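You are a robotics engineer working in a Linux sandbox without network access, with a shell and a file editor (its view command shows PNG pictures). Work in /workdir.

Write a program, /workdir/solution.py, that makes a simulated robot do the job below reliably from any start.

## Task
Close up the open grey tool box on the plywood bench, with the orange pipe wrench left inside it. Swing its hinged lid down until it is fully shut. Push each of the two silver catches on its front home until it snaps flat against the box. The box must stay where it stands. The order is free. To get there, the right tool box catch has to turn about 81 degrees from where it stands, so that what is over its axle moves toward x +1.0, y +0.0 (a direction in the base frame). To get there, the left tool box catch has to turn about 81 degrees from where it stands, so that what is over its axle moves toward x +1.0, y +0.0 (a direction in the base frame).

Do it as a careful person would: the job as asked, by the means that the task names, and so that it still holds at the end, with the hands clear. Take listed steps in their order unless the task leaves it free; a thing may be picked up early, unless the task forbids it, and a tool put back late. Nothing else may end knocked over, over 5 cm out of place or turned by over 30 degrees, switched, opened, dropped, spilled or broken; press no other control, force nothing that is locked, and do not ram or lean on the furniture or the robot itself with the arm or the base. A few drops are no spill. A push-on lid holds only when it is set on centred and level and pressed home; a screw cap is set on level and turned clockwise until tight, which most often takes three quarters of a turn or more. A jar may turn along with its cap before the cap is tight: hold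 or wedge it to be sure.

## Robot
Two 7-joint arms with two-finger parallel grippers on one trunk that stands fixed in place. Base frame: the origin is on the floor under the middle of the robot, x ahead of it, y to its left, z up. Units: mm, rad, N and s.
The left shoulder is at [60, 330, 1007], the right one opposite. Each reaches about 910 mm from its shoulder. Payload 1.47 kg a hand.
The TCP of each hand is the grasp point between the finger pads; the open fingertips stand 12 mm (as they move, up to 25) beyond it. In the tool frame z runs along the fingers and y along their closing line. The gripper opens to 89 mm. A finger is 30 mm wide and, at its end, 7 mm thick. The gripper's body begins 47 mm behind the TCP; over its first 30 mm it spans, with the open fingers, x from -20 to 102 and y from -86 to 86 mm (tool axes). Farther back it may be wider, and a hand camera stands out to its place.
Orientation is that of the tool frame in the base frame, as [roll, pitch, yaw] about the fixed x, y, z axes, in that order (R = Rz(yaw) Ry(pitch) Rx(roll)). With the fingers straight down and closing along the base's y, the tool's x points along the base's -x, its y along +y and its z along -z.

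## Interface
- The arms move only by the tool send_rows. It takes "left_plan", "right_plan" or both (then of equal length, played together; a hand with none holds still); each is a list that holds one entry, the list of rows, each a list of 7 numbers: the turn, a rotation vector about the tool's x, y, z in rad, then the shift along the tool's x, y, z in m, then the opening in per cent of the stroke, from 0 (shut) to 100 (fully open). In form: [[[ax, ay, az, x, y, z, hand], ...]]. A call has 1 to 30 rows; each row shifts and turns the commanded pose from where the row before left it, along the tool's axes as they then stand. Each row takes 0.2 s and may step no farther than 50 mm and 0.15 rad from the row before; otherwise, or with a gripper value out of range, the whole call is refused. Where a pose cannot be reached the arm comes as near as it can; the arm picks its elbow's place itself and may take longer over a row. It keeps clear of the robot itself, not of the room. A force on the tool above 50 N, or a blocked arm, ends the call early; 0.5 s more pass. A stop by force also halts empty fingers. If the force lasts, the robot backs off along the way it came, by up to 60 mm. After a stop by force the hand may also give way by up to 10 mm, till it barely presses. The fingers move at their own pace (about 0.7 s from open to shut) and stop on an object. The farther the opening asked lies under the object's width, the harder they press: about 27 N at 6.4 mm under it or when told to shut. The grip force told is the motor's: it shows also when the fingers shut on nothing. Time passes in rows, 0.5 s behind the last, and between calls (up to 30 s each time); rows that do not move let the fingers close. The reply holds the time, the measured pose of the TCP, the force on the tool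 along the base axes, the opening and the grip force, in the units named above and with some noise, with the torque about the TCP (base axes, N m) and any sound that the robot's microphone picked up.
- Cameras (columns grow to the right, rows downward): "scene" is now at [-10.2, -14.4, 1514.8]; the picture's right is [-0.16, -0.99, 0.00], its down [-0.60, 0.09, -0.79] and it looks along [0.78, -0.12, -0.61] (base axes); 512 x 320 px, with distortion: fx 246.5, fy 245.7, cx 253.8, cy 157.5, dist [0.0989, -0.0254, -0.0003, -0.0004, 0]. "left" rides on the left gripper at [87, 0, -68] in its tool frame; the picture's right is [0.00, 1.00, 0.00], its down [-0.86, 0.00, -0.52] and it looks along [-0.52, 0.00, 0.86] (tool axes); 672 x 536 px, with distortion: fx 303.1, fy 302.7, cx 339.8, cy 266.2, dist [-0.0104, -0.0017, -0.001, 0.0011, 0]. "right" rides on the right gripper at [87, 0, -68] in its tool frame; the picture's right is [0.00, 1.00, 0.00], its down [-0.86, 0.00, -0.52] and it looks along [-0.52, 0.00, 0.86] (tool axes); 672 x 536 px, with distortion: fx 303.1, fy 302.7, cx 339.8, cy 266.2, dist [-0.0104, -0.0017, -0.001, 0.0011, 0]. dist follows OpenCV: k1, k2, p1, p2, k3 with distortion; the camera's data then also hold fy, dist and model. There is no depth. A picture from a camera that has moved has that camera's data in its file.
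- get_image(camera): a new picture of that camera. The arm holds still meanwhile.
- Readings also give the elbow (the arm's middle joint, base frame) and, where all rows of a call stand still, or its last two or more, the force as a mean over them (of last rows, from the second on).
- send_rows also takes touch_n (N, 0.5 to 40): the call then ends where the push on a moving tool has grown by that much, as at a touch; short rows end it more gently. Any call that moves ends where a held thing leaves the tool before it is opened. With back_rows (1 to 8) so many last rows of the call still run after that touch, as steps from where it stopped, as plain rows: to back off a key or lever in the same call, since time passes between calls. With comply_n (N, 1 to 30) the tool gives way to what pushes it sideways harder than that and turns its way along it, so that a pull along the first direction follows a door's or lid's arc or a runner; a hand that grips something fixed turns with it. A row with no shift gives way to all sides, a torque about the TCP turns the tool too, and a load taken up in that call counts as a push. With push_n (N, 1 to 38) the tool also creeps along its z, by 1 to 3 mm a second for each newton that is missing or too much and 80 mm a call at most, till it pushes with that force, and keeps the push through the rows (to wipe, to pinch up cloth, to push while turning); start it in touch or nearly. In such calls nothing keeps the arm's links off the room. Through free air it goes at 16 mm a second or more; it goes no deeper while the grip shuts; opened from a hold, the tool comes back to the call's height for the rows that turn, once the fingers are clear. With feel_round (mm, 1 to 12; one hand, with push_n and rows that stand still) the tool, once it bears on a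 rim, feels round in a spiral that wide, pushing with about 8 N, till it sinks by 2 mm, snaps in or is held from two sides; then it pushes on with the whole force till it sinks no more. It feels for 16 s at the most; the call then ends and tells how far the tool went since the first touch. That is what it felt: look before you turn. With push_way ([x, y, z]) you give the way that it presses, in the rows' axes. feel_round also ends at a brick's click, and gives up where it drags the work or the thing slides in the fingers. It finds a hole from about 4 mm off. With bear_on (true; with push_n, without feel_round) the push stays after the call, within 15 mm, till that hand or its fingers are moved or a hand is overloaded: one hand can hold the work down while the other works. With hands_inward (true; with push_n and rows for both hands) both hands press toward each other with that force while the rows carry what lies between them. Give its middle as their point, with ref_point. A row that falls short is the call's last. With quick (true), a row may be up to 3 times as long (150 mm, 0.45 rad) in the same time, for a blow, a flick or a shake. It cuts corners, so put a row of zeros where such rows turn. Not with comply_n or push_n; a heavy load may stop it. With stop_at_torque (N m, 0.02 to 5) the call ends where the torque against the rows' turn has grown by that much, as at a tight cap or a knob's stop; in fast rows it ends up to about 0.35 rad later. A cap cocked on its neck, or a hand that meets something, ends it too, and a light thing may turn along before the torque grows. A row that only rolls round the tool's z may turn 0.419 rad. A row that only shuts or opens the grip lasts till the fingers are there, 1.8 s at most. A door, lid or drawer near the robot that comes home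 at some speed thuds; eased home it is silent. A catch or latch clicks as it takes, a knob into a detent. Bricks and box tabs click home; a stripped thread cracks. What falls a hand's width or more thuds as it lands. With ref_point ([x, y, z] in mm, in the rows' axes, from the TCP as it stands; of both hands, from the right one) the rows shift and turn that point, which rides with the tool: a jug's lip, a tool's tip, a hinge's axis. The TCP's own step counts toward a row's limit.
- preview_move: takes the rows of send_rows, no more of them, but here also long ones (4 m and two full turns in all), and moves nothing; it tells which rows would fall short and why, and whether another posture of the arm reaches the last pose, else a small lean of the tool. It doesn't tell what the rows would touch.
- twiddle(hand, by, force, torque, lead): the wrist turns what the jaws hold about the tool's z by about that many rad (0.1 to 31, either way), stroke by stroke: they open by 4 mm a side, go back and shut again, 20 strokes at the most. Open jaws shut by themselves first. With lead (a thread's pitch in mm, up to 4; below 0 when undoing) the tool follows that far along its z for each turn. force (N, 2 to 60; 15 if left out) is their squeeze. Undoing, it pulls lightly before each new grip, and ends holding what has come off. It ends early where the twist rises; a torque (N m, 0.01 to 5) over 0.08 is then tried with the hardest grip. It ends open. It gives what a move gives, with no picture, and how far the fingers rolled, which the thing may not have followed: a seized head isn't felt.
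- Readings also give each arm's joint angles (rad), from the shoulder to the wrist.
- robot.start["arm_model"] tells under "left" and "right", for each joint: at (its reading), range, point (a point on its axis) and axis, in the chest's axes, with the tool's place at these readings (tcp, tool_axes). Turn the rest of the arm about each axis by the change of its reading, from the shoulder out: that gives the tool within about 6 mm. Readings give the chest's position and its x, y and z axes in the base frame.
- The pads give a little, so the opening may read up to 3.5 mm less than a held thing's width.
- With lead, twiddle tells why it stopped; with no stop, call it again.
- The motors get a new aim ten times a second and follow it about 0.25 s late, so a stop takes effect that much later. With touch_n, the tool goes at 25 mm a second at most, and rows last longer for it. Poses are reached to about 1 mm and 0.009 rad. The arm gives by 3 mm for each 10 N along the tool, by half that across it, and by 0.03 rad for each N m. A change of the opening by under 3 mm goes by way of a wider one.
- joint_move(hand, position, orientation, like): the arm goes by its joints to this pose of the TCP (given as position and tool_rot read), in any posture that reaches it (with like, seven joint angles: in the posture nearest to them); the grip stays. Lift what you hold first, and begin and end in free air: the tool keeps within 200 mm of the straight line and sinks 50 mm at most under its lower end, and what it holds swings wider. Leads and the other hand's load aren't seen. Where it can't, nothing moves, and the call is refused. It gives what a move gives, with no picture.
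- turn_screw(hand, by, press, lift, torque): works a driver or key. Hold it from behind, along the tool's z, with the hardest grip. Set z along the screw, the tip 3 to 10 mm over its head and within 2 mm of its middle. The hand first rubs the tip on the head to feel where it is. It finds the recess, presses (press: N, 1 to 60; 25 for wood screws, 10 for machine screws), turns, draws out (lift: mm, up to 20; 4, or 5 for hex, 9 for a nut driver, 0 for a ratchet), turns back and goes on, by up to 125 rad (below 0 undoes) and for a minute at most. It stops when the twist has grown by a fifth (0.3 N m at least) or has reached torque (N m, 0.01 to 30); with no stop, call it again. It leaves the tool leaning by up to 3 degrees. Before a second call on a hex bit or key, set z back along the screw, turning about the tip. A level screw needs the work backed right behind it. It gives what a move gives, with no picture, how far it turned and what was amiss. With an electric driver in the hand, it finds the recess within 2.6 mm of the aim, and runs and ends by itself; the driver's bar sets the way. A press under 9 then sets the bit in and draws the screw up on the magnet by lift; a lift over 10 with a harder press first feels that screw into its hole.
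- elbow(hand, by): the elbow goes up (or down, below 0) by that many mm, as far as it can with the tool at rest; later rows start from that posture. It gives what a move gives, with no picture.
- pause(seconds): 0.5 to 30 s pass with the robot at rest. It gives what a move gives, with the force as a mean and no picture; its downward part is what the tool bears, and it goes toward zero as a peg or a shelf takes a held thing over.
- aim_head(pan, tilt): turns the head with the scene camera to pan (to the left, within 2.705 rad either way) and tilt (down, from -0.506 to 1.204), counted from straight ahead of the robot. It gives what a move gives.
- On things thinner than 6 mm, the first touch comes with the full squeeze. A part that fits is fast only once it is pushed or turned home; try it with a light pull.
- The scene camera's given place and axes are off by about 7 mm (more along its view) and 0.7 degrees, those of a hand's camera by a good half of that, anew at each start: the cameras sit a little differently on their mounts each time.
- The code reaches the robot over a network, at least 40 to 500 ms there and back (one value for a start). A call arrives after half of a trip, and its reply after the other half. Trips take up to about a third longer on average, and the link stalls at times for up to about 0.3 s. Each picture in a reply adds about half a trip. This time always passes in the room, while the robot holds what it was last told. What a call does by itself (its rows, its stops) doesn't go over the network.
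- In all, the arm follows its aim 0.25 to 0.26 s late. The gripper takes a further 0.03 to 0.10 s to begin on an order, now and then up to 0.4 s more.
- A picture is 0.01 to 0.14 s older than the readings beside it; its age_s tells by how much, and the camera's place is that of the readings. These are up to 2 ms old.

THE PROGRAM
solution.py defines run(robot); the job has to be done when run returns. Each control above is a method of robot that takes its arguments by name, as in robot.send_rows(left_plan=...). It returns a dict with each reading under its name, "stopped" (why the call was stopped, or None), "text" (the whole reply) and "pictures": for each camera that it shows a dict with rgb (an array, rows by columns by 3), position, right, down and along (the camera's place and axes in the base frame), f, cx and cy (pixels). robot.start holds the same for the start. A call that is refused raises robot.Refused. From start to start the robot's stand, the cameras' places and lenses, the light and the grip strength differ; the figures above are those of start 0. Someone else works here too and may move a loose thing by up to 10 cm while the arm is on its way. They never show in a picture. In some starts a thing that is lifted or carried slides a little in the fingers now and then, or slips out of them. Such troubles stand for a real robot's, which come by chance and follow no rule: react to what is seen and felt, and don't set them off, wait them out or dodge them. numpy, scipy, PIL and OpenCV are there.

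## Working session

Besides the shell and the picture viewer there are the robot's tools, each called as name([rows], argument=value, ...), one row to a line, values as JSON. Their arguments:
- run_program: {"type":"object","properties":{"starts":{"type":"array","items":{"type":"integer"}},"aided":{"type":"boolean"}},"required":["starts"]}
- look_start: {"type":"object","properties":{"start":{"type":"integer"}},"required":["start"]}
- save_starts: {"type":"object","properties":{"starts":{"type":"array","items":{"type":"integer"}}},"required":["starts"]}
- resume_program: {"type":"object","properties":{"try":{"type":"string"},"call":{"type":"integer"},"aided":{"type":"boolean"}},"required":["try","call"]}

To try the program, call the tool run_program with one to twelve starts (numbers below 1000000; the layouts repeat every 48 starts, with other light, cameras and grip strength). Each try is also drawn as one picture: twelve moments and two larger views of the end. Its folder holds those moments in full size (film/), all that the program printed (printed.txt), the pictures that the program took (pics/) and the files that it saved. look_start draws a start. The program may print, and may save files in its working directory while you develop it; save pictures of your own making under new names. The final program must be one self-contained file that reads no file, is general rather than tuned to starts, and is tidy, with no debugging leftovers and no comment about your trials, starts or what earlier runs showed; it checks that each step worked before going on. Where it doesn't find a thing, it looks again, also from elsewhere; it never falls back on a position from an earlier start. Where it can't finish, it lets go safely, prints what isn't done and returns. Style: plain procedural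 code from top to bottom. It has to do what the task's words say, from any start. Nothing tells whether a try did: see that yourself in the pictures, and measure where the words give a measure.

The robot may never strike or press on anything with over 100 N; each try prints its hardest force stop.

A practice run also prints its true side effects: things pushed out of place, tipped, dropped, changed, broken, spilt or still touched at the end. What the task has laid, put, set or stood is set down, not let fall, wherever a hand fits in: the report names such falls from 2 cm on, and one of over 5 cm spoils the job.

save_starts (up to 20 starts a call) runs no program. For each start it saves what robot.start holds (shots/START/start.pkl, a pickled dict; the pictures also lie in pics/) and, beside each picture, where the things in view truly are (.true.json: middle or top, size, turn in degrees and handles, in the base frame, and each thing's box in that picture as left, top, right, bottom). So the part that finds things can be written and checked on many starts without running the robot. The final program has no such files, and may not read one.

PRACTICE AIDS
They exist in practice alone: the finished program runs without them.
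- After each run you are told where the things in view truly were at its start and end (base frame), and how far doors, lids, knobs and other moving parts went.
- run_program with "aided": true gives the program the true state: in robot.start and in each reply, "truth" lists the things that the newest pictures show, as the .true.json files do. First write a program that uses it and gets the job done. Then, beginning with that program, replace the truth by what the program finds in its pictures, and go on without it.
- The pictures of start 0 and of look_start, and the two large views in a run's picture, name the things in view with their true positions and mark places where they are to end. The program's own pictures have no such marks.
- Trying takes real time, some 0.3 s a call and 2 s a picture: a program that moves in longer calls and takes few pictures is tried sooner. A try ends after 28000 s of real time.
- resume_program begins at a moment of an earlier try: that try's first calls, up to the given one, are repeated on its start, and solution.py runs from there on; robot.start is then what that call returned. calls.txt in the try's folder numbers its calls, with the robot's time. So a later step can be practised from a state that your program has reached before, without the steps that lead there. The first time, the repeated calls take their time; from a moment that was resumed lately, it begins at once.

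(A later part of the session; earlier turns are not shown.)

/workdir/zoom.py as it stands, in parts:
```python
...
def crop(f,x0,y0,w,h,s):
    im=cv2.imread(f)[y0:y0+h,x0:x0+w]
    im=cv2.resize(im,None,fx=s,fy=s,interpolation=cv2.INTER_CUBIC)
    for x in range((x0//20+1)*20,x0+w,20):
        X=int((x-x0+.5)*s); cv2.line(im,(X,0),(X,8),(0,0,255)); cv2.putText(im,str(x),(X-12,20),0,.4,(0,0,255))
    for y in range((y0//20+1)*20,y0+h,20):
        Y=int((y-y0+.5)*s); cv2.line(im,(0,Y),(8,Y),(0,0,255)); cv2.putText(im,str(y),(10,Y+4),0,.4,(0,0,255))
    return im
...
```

run_program(starts=[3001,3002,3003,3004,3005,41417,62832,161803,244949,420007,662607,866025])

```text
start 3001: the program ran to its end; ended at 168 s after 51 calls; force stops 0; side effects: none; picture: runs/020_start3001/film.png
truly, at the start (base frame, mm): tool box lid middle [824.0, 60.0, 979.0], turned to 105.0 degrees (shut 0.0, open 105.0); right tool box catch middle [513.0, -52.0, 858.0], turned to 72.7 degrees (shut 0.0, open 110.0); left tool box catch middle [513.0, 172.0, 858.0], turned to 72.7 degrees (shut 0.0, open 110.0)
truly, at the end (base frame, mm): tool box lid middle [647.0, 60.0, 926.0], turned to -0.0 degrees (shut 0.0, open 105.0); right tool box catch middle [539.0, -52.0, 882.0], turned to 0.0 degrees (shut 0.0, open 110.0); left tool box catch middle [539.0, 172.0, 882.0], turned to 0.1 degrees (shut 0.0, open 110.0); tool box middle [650.0, 60.0, 821.0], turned -90.0 degrees
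truly, parts that move: tool box lid turns from 0 (shut) to 105 (open) degrees: 105 at the start, -0 to 105 on the way, -0 at the end; right tool box catch turns from 0 (shut) to 110 (open) degrees: 72.7 at the start, 0 to 73.1 on the way, 0 at the end; left tool box catch turns from 0 (shut) to 110 (open) degrees: 72.7 at the start, 0.1 to 73.3 on the way, 0.1 at the end; red supply valve lever turns from 0 (shut) to 90 (open) degrees: 0 at the start, 0 to 0 on the way, 0 at the end; ratchet square drive turns from 0 (shut) to 360 (open) degrees: -0 at the start, -0 to -0 on the way, -0 at the end; blue bleed cock turns from 0 (shut) to 90 (open) degrees: 0 at the start, 0 to 0 on the way, 0 at the end; pipe repair clamp sprung half turns from 0 (shut) to 60 (open) degrees: 16.4 at the start, 16.4 to 16.4 on the way, 16.4 at the end
Done: the lid is shut on the wrench and both catches lie flat.

start 3002: the program ran to its end; ended at 167 s after 49 calls; force stops 0; side effects: none; picture: runs/020_start3002/film.png
truly, at the start (base frame, mm): tool box lid middle [774.0, 60.0, 979.0], turned to 105.0 degrees (shut 0.0, open 105.0); right tool box catch middle [463.0, -52.0, 858.0], turned to 72.7 degrees (shut 0.0, open 110.0); left tool box catch middle [463.0, 172.0, 858.0], turned to 72.7 degrees (shut 0.0, open 110.0)
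truly, at the end (base frame, mm): tool box lid middle [597.0, 60.0, 926.0], turned to -0.0 degrees (shut 0.0, open 105.0); right tool box catch middle [489.0, -52.0, 882.0], turned to 0.0 degrees (shut 0.0, open 110.0); left tool box catch middle [489.0, 172.0, 882.0], turned to 0.1 degrees (shut 0.0, open 110.0); tool box middle [600.0, 60.0, 821.0], turned -90.0 degrees
truly, parts that move: tool box lid turns from 0 (shut) to 105 (open) degrees: 105 at the start, -0 to 105 on the way, -0 at the end; right tool box catch turns from 0 (shut) to 110 (open) degrees: 72.7 at the start, 0 to 73.1 on the way, 0 at the end; left tool box catch turns from 0 (shut) to 110 (open) degrees: 72.7 at the start, 0.1 to 73.3 on the way, 0.1 at the end; red supply valve lever turns from 0 (shut) to 90 (open) degrees: 0 at the start, 0 to 0 on the way, 0 at the end; ratchet square drive turns from 0 (shut) to 360 (open) degrees: -0 at the start, -0 to -0 on the way, -0 at the end; blue bleed cock turns from 0 (shut) to 90 (open) degrees: 0 at the start, 0 to 0 on the way, 0 at the end; pipe repair clamp sprung half turns from 0 (shut) to 60 (open) degrees: 16.4 at the start, 16.4 to 16.4 on the way, 16.4 at the end
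Done: the lid is shut on the wrench and both catches lie flat.

start 3003: the program ran to its end; ended at 147 s after 51 calls; force stops 0; side effects: none; picture: runs/020_start3003/film.png
truly, at the start (base frame, mm): tool box lid middle [824.0, 10.0, 979.0], turned to 105.0 degrees (shut 0.0, open 105.0); right tool box catch middle [513.0, -102.0, 858.0], turned to 72.7 degrees (shut 0.0, open 110.0); left tool box catch middle [513.0, 122.0, 858.0], turned to 72.7 degrees (shut 0.0, open 110.0)
truly, at the end (base frame, mm): tool box lid middle [647.0, 10.0, 926.0], turned to -0.0 degrees (shut 0.0, open 105.0); right tool box catch middle [539.0, -102.0, 882.0], turned to 0.0 degrees (shut 0.0, open 110.0); left tool box catch middle [539.0, 122.0, 882.0], turned to 0.1 degrees (shut 0.0, open 110.0); tool box middle [650.0, 10.0, 821.0], turned -90.0 degrees
truly, parts that move: tool box lid turns from 0 (shut) to 105 (open) degrees: 105 at the start, -0 to 105 on the way, -0 at the end; right tool box catch turns from 0 (shut) to 110 (open) degrees: 72.7 at the start, 0 to 73.1 on the way, 0 at the end; left tool box catch turns from 0 (shut) to 110 (open) degrees: 72.7 at the start, 0.1 to 73.3 on the way, 0.1 at the end; red supply valve lever turns from 0 (shut) to 90 (open) degrees: 0 at the start, 0 to 0 on the way, 0 at the end; ratchet square drive turns from 0 (shut) to 360 (open) degrees: -0 at the start, -0 to -0 on the way, -0 at the end; blue bleed cock turns from 0 (shut) to 90 (open) degrees: 0 at the start, 0 to 0 on the way, 0 at the end; pipe repair clamp sprung half turns from 0 (shut) to 60 (open) degrees: 16.4 at the start, 16.4 to 16.4 on the way, 16.4 at the end
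Done: the lid is shut on the wrench and both catches lie flat.

start 3004: the program ran to its end; ended at 155 s after 48 calls; force stops 0; side effects: none; picture: runs/020_start3004/film.png
truly, at the start (base frame, mm): tool box lid middle [774.0, 10.0, 979.0], turned to 105.0 degrees (shut 0.0, open 105.0); right tool box catch middle [463.0, -102.0, 858.0], turned to 72.7 degrees (shut 0.0, open 110.0); left tool box catch middle [463.0, 122.0, 858.0], turned to 72.7 degrees (shut 0.0, open 110.0)
truly, at the end (base frame, mm): tool box lid middle [597.0, 10.0, 926.0], turned to -0.0 degrees (shut 0.0, open 105.0); right tool box catch middle [490.0, -102.0, 882.0], turned to 0.0 degrees (shut 0.0, open 110.0); left tool box catch middle [489.0, 122.0, 882.0], turned to 0.1 degrees (shut 0.0, open 110.0); tool box middle [600.0, 10.0, 821.0], turned -90.0 degrees
truly, parts that move: tool box lid turns from 0 (shut) to 105 (open) degrees: 105 at the start, -0 to 105 on the way, -0 at the end; right tool box catch turns from 0 (shut) to 110 (open) degrees: 72.7 at the start, 0 to 73.1 on the way, 0 at the end; left tool box catch turns from 0 (shut) to 110 (open) degrees: 72.7 at the start, 0.1 to 73.2 on the way, 0.1 at the end; red supply valve lever turns from 0 (shut) to 90 (open) degrees: 0 at the start, 0 to 0 on the way, 0 at the end; ratchet square drive turns from 0 (shut) to 360 (open) degrees: -0 at the start, -0 to -0 on the way, -0 at the end; blue bleed cock turns from 0 (shut) to 90 (open) degrees: 0 at the start, 0 to 0 on the way, 0 at the end; pipe repair clamp sprung half turns from 0 (shut) to 60 (open) degrees: 16.4 at the start, 16.4 to 16.4 on the way, 16.4 at the end
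Done: the lid is shut on the wrench and both catches lie flat.

start 3005: the program ran to its end; ended at 147 s after 51 calls; force stops 0; side effects: none; picture: runs/020_start3005/film.png
truly, at the start (base frame, mm): tool box lid middle [724.0, 10.0, 979.0], turned to 105.0 degrees (shut 0.0, open 105.0); right tool box catch middle [413.0, -102.0, 858.0], turned to 72.7 degrees (shut 0.0, open 110.0); left tool box catch middle [413.0, 122.0, 858.0], turned to 72.7 degrees (shut 0.0, open 110.0)
truly, at the end (base frame, mm): tool box lid middle [547.0, 10.0, 926.0], turned to -0.0 degrees (shut 0.0, open 105.0); right tool box catch middle [439.0, -102.0, 882.0], turned to 0.0 degrees (shut 0.0, open 110.0); left tool box catch middle [439.0, 122.0, 882.0], turned to 0.1 degrees (shut 0.0, open 110.0); tool box middle [550.0, 10.0, 821.0], turned -90.0 degrees
truly, parts that move: tool box lid turns from 0 (shut) to 105 (open) degrees: 105 at the start, -0 to 105 on the way, -0 at the end; right tool box catch turns from 0 (shut) to 110 (open) degrees: 72.7 at the start, 0 to 73.1 on the way, 0 at the end; left tool box catch turns from 0 (shut) to 110 (open) degrees: 72.7 at the start, 0.1 to 73.2 on the way, 0.1 at the end; red supply valve lever turns from 0 (shut) to 90 (open) degrees: 0 at the start, 0 to 0 on the way, 0 at the end; ratchet square drive turns from 0 (shut) to 360 (open) degrees: -0 at the start, -0 to -0 on the way, -0 at the end; blue bleed cock turns from 0 (shut) to 90 (open) degrees: 0 at the start, 0 to 0 on the way, 0 at the end; pipe repair clamp sprung half turns from 0 (shut) to 60 (open) degrees: 16.4 at the start, 16.4 to 16.4 on the way, 16.4 at the end
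Done: the lid is shut on the wrench and both catches lie flat.

start 41417: the program ran to its end; ended at 141 s after 49 calls; force stops 0; side effects: none; picture: runs/020_start41417/film.png
truly, at the start (base frame, mm): tool box lid middle [724.0, 10.0, 979.0], turned to 105.0 degrees (shut 0.0, open 105.0); right tool box catch middle [413.0, -102.0, 858.0], turned to 72.7 degrees (shut 0.0, open 110.0); left tool box catch middle [413.0, 122.0, 858.0], turned to 72.7 degrees (shut 0.0, open 110.0)
truly, at the end (base frame, mm): tool box lid middle [547.0, 10.0, 926.0], turned to -0.0 degrees (shut 0.0, open 105.0); right tool box catch middle [439.0, -102.0, 882.0], turned to 0.0 degrees (shut 0.0, open 110.0); left tool box catch middle [439.0, 122.0, 882.0], turned to 0.1 degrees (shut 0.0, open 110.0); tool box middle [550.0, 10.0, 821.0], turned -90.0 degrees
truly, parts that move: tool box lid turns from 0 (shut) to 105 (open) degrees: 105 at the start, -0 to 105 on the way, -0 at the end; right tool box catch turns from 0 (shut) to 110 (open) degrees: 72.7 at the start, 0 to 73 on the way, 0 at the end; left tool box catch turns from 0 (shut) to 110 (open) degrees: 72.7 at the start, 0.1 to 73.2 on the way, 0.1 at the end; red supply valve lever turns from 0 (shut) to 90 (open) degrees: 0 at the start, 0 to 0 on the way, 0 at the end; ratchet square drive turns from 0 (shut) to 360 (open) degrees: -0 at the start, -0 to -0 on the way, -0 at the end; blue bleed cock turns from 0 (shut) to 90 (open) degrees: 0 at the start, 0 to 0 on the way, 0 at the end; pipe repair clamp sprung half turns from 0 (shut) to 60 (open) degrees: 16.4 at the start, 16.4 to 16.4 on the way, 16.4 at the end
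Done: the lid is shut on the wrench and both catches lie flat.

start 62832: the program ran to its end; ended at 150 s after 48 calls; force stops 0; side effects: none; picture: runs/020_start62832/film.png
truly, at the start (base frame, mm): tool box lid middle [824.0, 60.0, 979.0], turned to 105.0 degrees (shut 0.0, open 105.0); right tool box catch middle [513.0, -52.0, 858.0], turned to 72.7 degrees (shut 0.0, open 110.0); left tool box catch middle [513.0, 172.0, 858.0], turned to 72.7 degrees (shut 0.0, open 110.0)
truly, at the end (base frame, mm): tool box lid middle [646.0, 60.0, 926.0], turned to -0.0 degrees (shut 0.0, open 105.0); right tool box catch middle [539.0, -52.0, 882.0], turned to 0.0 degrees (shut 0.0, open 110.0); left tool box catch middle [539.0, 172.0, 882.0], turned to 0.1 degrees (shut 0.0, open 110.0); tool box middle [650.0, 60.0, 821.0], turned -90.0 degrees
truly, parts that move: tool box lid turns from 0 (shut) to 105 (open) degrees: 105 at the start, -0 to 105 on the way, -0 at the end; right tool box catch turns from 0 (shut) to 110 (open) degrees: 72.7 at the start, 0 to 73.1 on the way, 0 at the end; left tool box catch turns from 0 (shut) to 110 (open) degrees: 72.7 at the start, 0.1 to 73.2 on the way, 0.1 at the end; red supply valve lever turns from 0 (shut) to 90 (open) degrees: 0 at the start, 0 to 0 on the way, 0 at the end; ratchet square drive turns from 0 (shut) to 360 (open) degrees: -0 at the start, -0 to -0 on the way, -0 at the end; blue bleed cock turns from 0 (shut) to 90 (open) degrees: 0 at the start, 0 to 0 on the way, 0 at the end; pipe repair clamp sprung half turns from 0 (shut) to 60 (open) degrees: 16.4 at the start, 16.4 to 16.4 on the way, 16.4 at the end
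Done: the lid is shut on the wrench and both catches lie flat.

start 161803: the program ran to its end; ended at 159 s after 51 calls; force stops 0; side effects: none; picture: runs/020_start161803/film.png
truly, at the start (base frame, mm): tool box lid middle [724.0, 10.0, 979.0], turned to 105.0 degrees (shut 0.0, open 105.0); right tool box catch middle [413.0, -102.0, 858.0], turned to 72.7 degrees (shut 0.0, open 110.0); left tool box catch middle [413.0, 122.0, 858.0], turned to 72.7 degrees (shut 0.0, open 110.0)
truly, at the end (base frame, mm): tool box lid middle [547.0, 10.0, 926.0], turned to -0.0 degrees (shut 0.0, open 105.0); right tool box catch middle [439.0, -102.0, 882.0], turned to 0.0 degrees (shut 0.0, open 110.0); left tool box catch middle [439.0, 122.0, 882.0], turned to 0.1 degrees (shut 0.0, open 110.0); tool box middle [550.0, 10.0, 821.0], turned -90.0 degrees
truly, parts that move: tool box lid turns from 0 (shut) to 105 (open) degrees: 105 at the start, -0 to 105 on the way, -0 at the end; right tool box catch turns from 0 (shut) to 110 (open) degrees: 72.7 at the start, 0 to 73.1 on the way, 0 at the end; left tool box catch turns from 0 (shut) to 110 (open) degrees: 72.7 at the start, 0.1 to 73.3 on the way, 0.1 at the end; red supply valve lever turns from 0 (shut) to 90 (open) degrees: 0 at the start, 0 to 0 on the way, 0 at the end; ratchet square drive turns from 0 (shut) to 360 (open) degrees: -0 at the start, -0 to -0 on the way, -0 at the end; blue bleed cock turns from 0 (shut) to 90 (open) degrees: 0 at the start, 0 to 0 on the way, 0 at the end; pipe repair clamp sprung half turns from 0 (shut) to 60 (open) degrees: 16.4 at the start, 16.4 to 16.4 on the way, 16.4 at the end
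Done: the lid is shut on the wrench and both catches lie flat.

start 244949: the program ran to its end; ended at 151 s after 50 calls; force stops 0; side effects: none; picture: runs/020_start244949/film.png
truly, at the start (base frame, mm): tool box lid middle [824.0, 60.0, 979.0], turned to 105.0 degrees (shut 0.0, open 105.0); right tool box catch middle [513.0, -52.0, 858.0], turned to 72.7 degrees (shut 0.0, open 110.0); left tool box catch middle [513.0, 172.0, 858.0], turned to 72.7 degrees (shut 0.0, open 110.0)
truly, at the end (base frame, mm): tool box lid middle [646.0, 60.0, 926.0], turned to -0.0 degrees (shut 0.0, open 105.0); right tool box catch middle [539.0, -52.0, 882.0], turned to 0.0 degrees (shut 0.0, open 110.0); left tool box catch middle [539.0, 172.0, 882.0], turned to 0.1 degrees (shut 0.0, open 110.0); tool box middle [650.0, 60.0, 821.0], turned -90.0 degrees
truly, parts that move: tool box lid turns from 0 (shut) to 105 (open) degrees: 105 at the start, -0 to 105 on the way, -0 at the end; right tool box catch turns from 0 (shut) to 110 (open) degrees: 72.7 at the start, 0 to 73.1 on the way, 0 at the end; left tool box catch turns from 0 (shut) to 110 (open) degrees: 72.7 at the start, 0.1 to 73.2 on the way, 0.1 at the end; red supply valve lever turns from 0 (shut) to 90 (open) degrees: 0 at the start, 0 to 0 on the way, 0 at the end; ratchet square drive turns from 0 (shut) to 360 (open) degrees: -0 at the start, -0 to -0 on the way, -0 at the end; blue bleed cock turns from 0 (shut) to 90 (open) degrees: 0 at the start, 0 to 0 on the way, 0 at the end; pipe repair clamp sprung half turns from 0 (shut) to 60 (open) degrees: 16.4 at the start, 16.4 to 16.4 on the way, 16.4 at the end
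Done: the lid is shut on the wrench and both catches lie flat.

start 420007: the program ran to its end; ended at 166 s after 49 calls; force stops 0; side effects: none; picture: runs/020_start420007/film.png
truly, at the start (base frame, mm): tool box lid middle [824.0, 10.0, 979.0], turned to 105.0 degrees (shut 0.0, open 105.0); right tool box catch middle [513.0, -102.0, 858.0], turned to 72.7 degrees (shut 0.0, open 110.0); left tool box catch middle [513.0, 122.0, 858.0], turned to 72.7 degrees (shut 0.0, open 110.0)
truly, at the end (base frame, mm): tool box lid middle [647.0, 10.0, 926.0], turned to -0.0 degrees (shut 0.0, open 105.0); right tool box catch middle [539.0, -102.0, 882.0], turned to 0.0 degrees (shut 0.0, open 110.0); left tool box catch middle [539.0, 122.0, 882.0], turned to 0.1 degrees (shut 0.0, open 110.0); tool box middle [650.0, 10.0, 821.0], turned -90.0 degrees
truly, parts that move: tool box lid turns from 0 (shut) to 105 (open) degrees: 105 at the start, -0 to 105 on the way, -0 at the end; right tool box catch turns from 0 (shut) to 110 (open) degrees: 72.7 at the start, 0 to 73.1 on the way, 0 at the end; left tool box catch turns from 0 (shut) to 110 (open) degrees: 72.7 at the start, 0.1 to 73.3 on the way, 0.1 at the end; red supply valve lever turns from 0 (shut) to 90 (open) degrees: 0 at the start, 0 to 0 on the way, 0 at the end; ratchet square drive turns from 0 (shut) to 360 (open) degrees: -0 at the start, -0 to -0 on the way, -0 at the end; blue bleed cock turns from 0 (shut) to 90 (open) degrees: 0 at the start, 0 to 0 on the way, 0 at the end; pipe repair clamp sprung half turns from 0 (shut) to 60 (open) degrees: 16.4 at the start, 16.4 to 16.4 on the way, 16.4 at the end
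Done: the lid is shut on the wrench and both catches lie flat.

start 662607: the program ran to its end; ended at 152 s after 50 calls; force stops 0; side effects: none; picture: runs/020_start662607/film.png
truly, at the start (base frame, mm): tool box lid middle [824.0, 60.0, 979.0], turned to 105.0 degrees (shut 0.0, open 105.0); right tool box catch middle [513.0, -52.0, 858.0], turned to 72.7 degrees (shut 0.0, open 110.0); left tool box catch middle [513.0, 172.0, 858.0], turned to 72.7 degrees (shut 0.0, open 110.0)
truly, at the end (base frame, mm): tool box lid middle [647.0, 61.0, 926.0], turned to -0.0 degrees (shut 0.0, open 105.0); right tool box catch middle [540.0, -52.0, 882.0], turned to 0.0 degrees (shut 0.0, open 110.0); left tool box catch middle [539.0, 172.0, 882.0], turned to 0.1 degrees (shut 0.0, open 110.0); tool box middle [650.0, 61.0, 821.0], turned -90.0 degrees
truly, parts that move: tool box lid turns from 0 (shut) to 105 (open) degrees: 105 at the start, -0 to 105 on the way, -0 at the end; right tool box catch turns from 0 (shut) to 110 (open) degrees: 72.7 at the start, 0 to 73.1 on the way, 0 at the end; left tool box catch turns from 0 (shut) to 110 (open) degrees: 72.7 at the start, 0.1 to 73.2 on the way, 0.1 at the end; red supply valve lever turns from 0 (shut) to 90 (open) degrees: 0 at the start, 0 to 0 on the way, 0 at the end; ratchet square drive turns from 0 (shut) to 360 (open) degrees: -0 at the start, -0 to -0 on the way, -0 at the end; blue bleed cock turns from 0 (shut) to 90 (open) degrees: 0 at the start, 0 to 0 on the way, 0 at the end; pipe repair clamp sprung half turns from 0 (shut) to 60 (open) degrees: 16.4 at the start, 16.4 to 16.4 on the way, 16.4 at the end
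Done: the lid is shut on the wrench and both catches lie flat.

start 866025: the program ran to its end; ended at 148 s after 49 calls; force stops 0; side effects: none; picture: runs/020_start866025/film.png
truly, at the start (base frame, mm): tool box lid middle [724.0, 10.0, 979.0], turned to 105.0 degrees (shut 0.0, open 105.0); right tool box catch middle [413.0, -102.0, 858.0], turned to 72.7 degrees (shut 0.0, open 110.0); left tool box catch middle [413.0, 122.0, 858.0], turned to 72.7 degrees (shut 0.0, open 110.0)
truly, at the end (base frame, mm): tool box lid middle [547.0, 10.0, 926.0], turned to -0.0 degrees (shut 0.0, open 105.0); right tool box catch middle [439.0, -102.0, 882.0], turned to 0.0 degrees (shut 0.0, open 110.0); left tool box catch middle [439.0, 122.0, 882.0], turned to 0.1 degrees (shut 0.0, open 110.0); tool box middle [550.0, 10.0, 821.0], turned -90.0 degrees
truly, parts that move: tool box lid turns from 0 (shut) to 105 (open) degrees: 105 at the start, -0 to 105 on the way, -0 at the end; right tool box catch turns from 0 (shut) to 110 (open) degrees: 72.7 at the start, 0 to 73.1 on the way, 0 at the end; left tool box catch turns from 0 (shut) to 110 (open) degrees: 72.7 at the start, 0.1 to 73.2 on the way, 0.1 at the end; red supply valve lever turns from 0 (shut) to 90 (open) degrees: 0 at the start, 0 to 0 on the way, 0 at the end; ratchet square drive turns from 0 (shut) to 360 (open) degrees: -0 at the start, -0 to -0 on the way, -0 at the end; blue bleed cock turns from 0 (shut) to 90 (open) degrees: 0 at the start, 0 to 0 on the way, 0 at the end; pipe repair clamp sprung half turns from 0 (shut) to 60 (open) degrees: 16.4 at the start, 16.4 to 16.4 on the way, 16.4 at the end
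Done: the lid is shut on the wrench and both catches lie flat.
```

```bash
cd /workdir; python -c "
from PIL import Image
import glob
W=Image.new('RGB',(4*500,3*330))
for i,d in enumerate(sorted(glob.glob('runs/020_start*'))):
    f=sorted(glob.glob(d+'/pics/*_left.png'))[-1]
    W.paste(Image.open(f).convert('RGB').crop((0,110,500,440)),((i%4)*500,(i//4)*330))
W.save('m.png')
"; cat runs/020_start*/printed.txt | sort | uniq -c; cmp final.py solution.py && echo same; grep -c -i "truth\|pickle\|open(" solution.py
```

```text
     12 Done: the lid is shut on the wrench and both catches lie flat.
same
0
```

View /workdir/m.png

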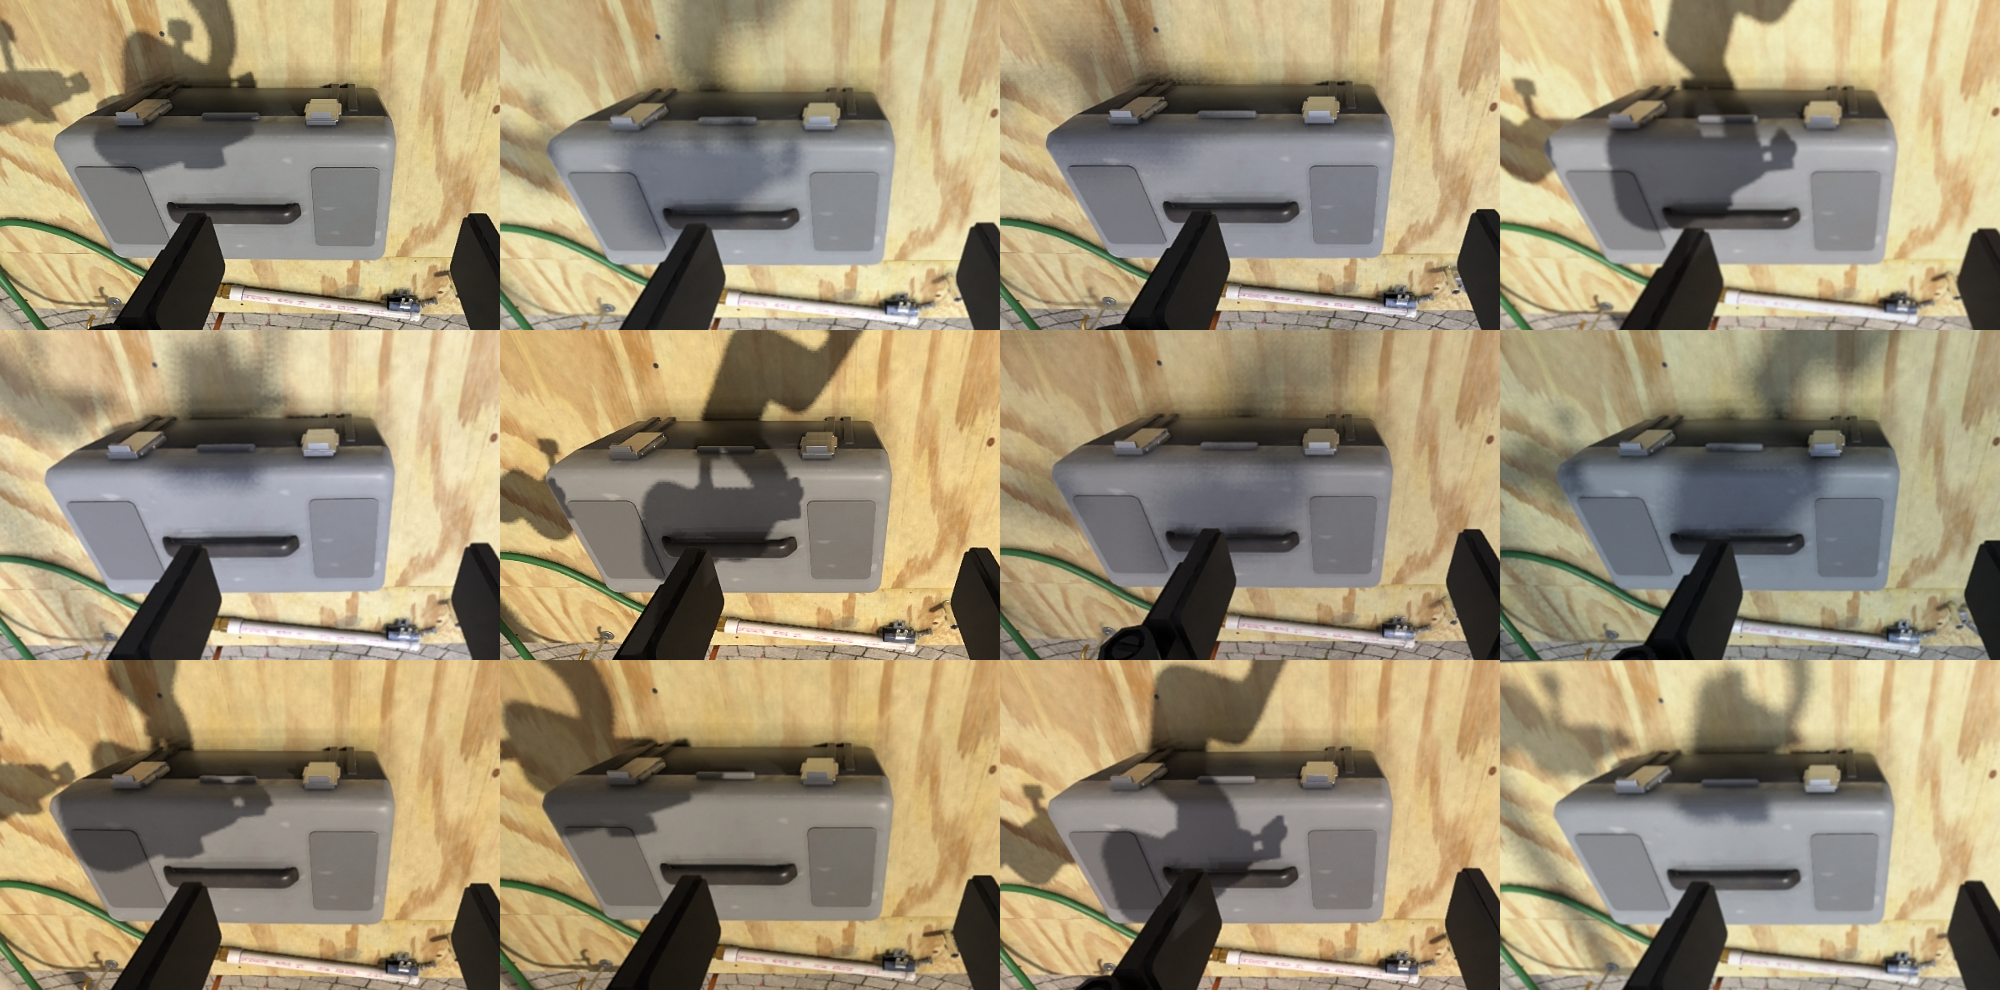

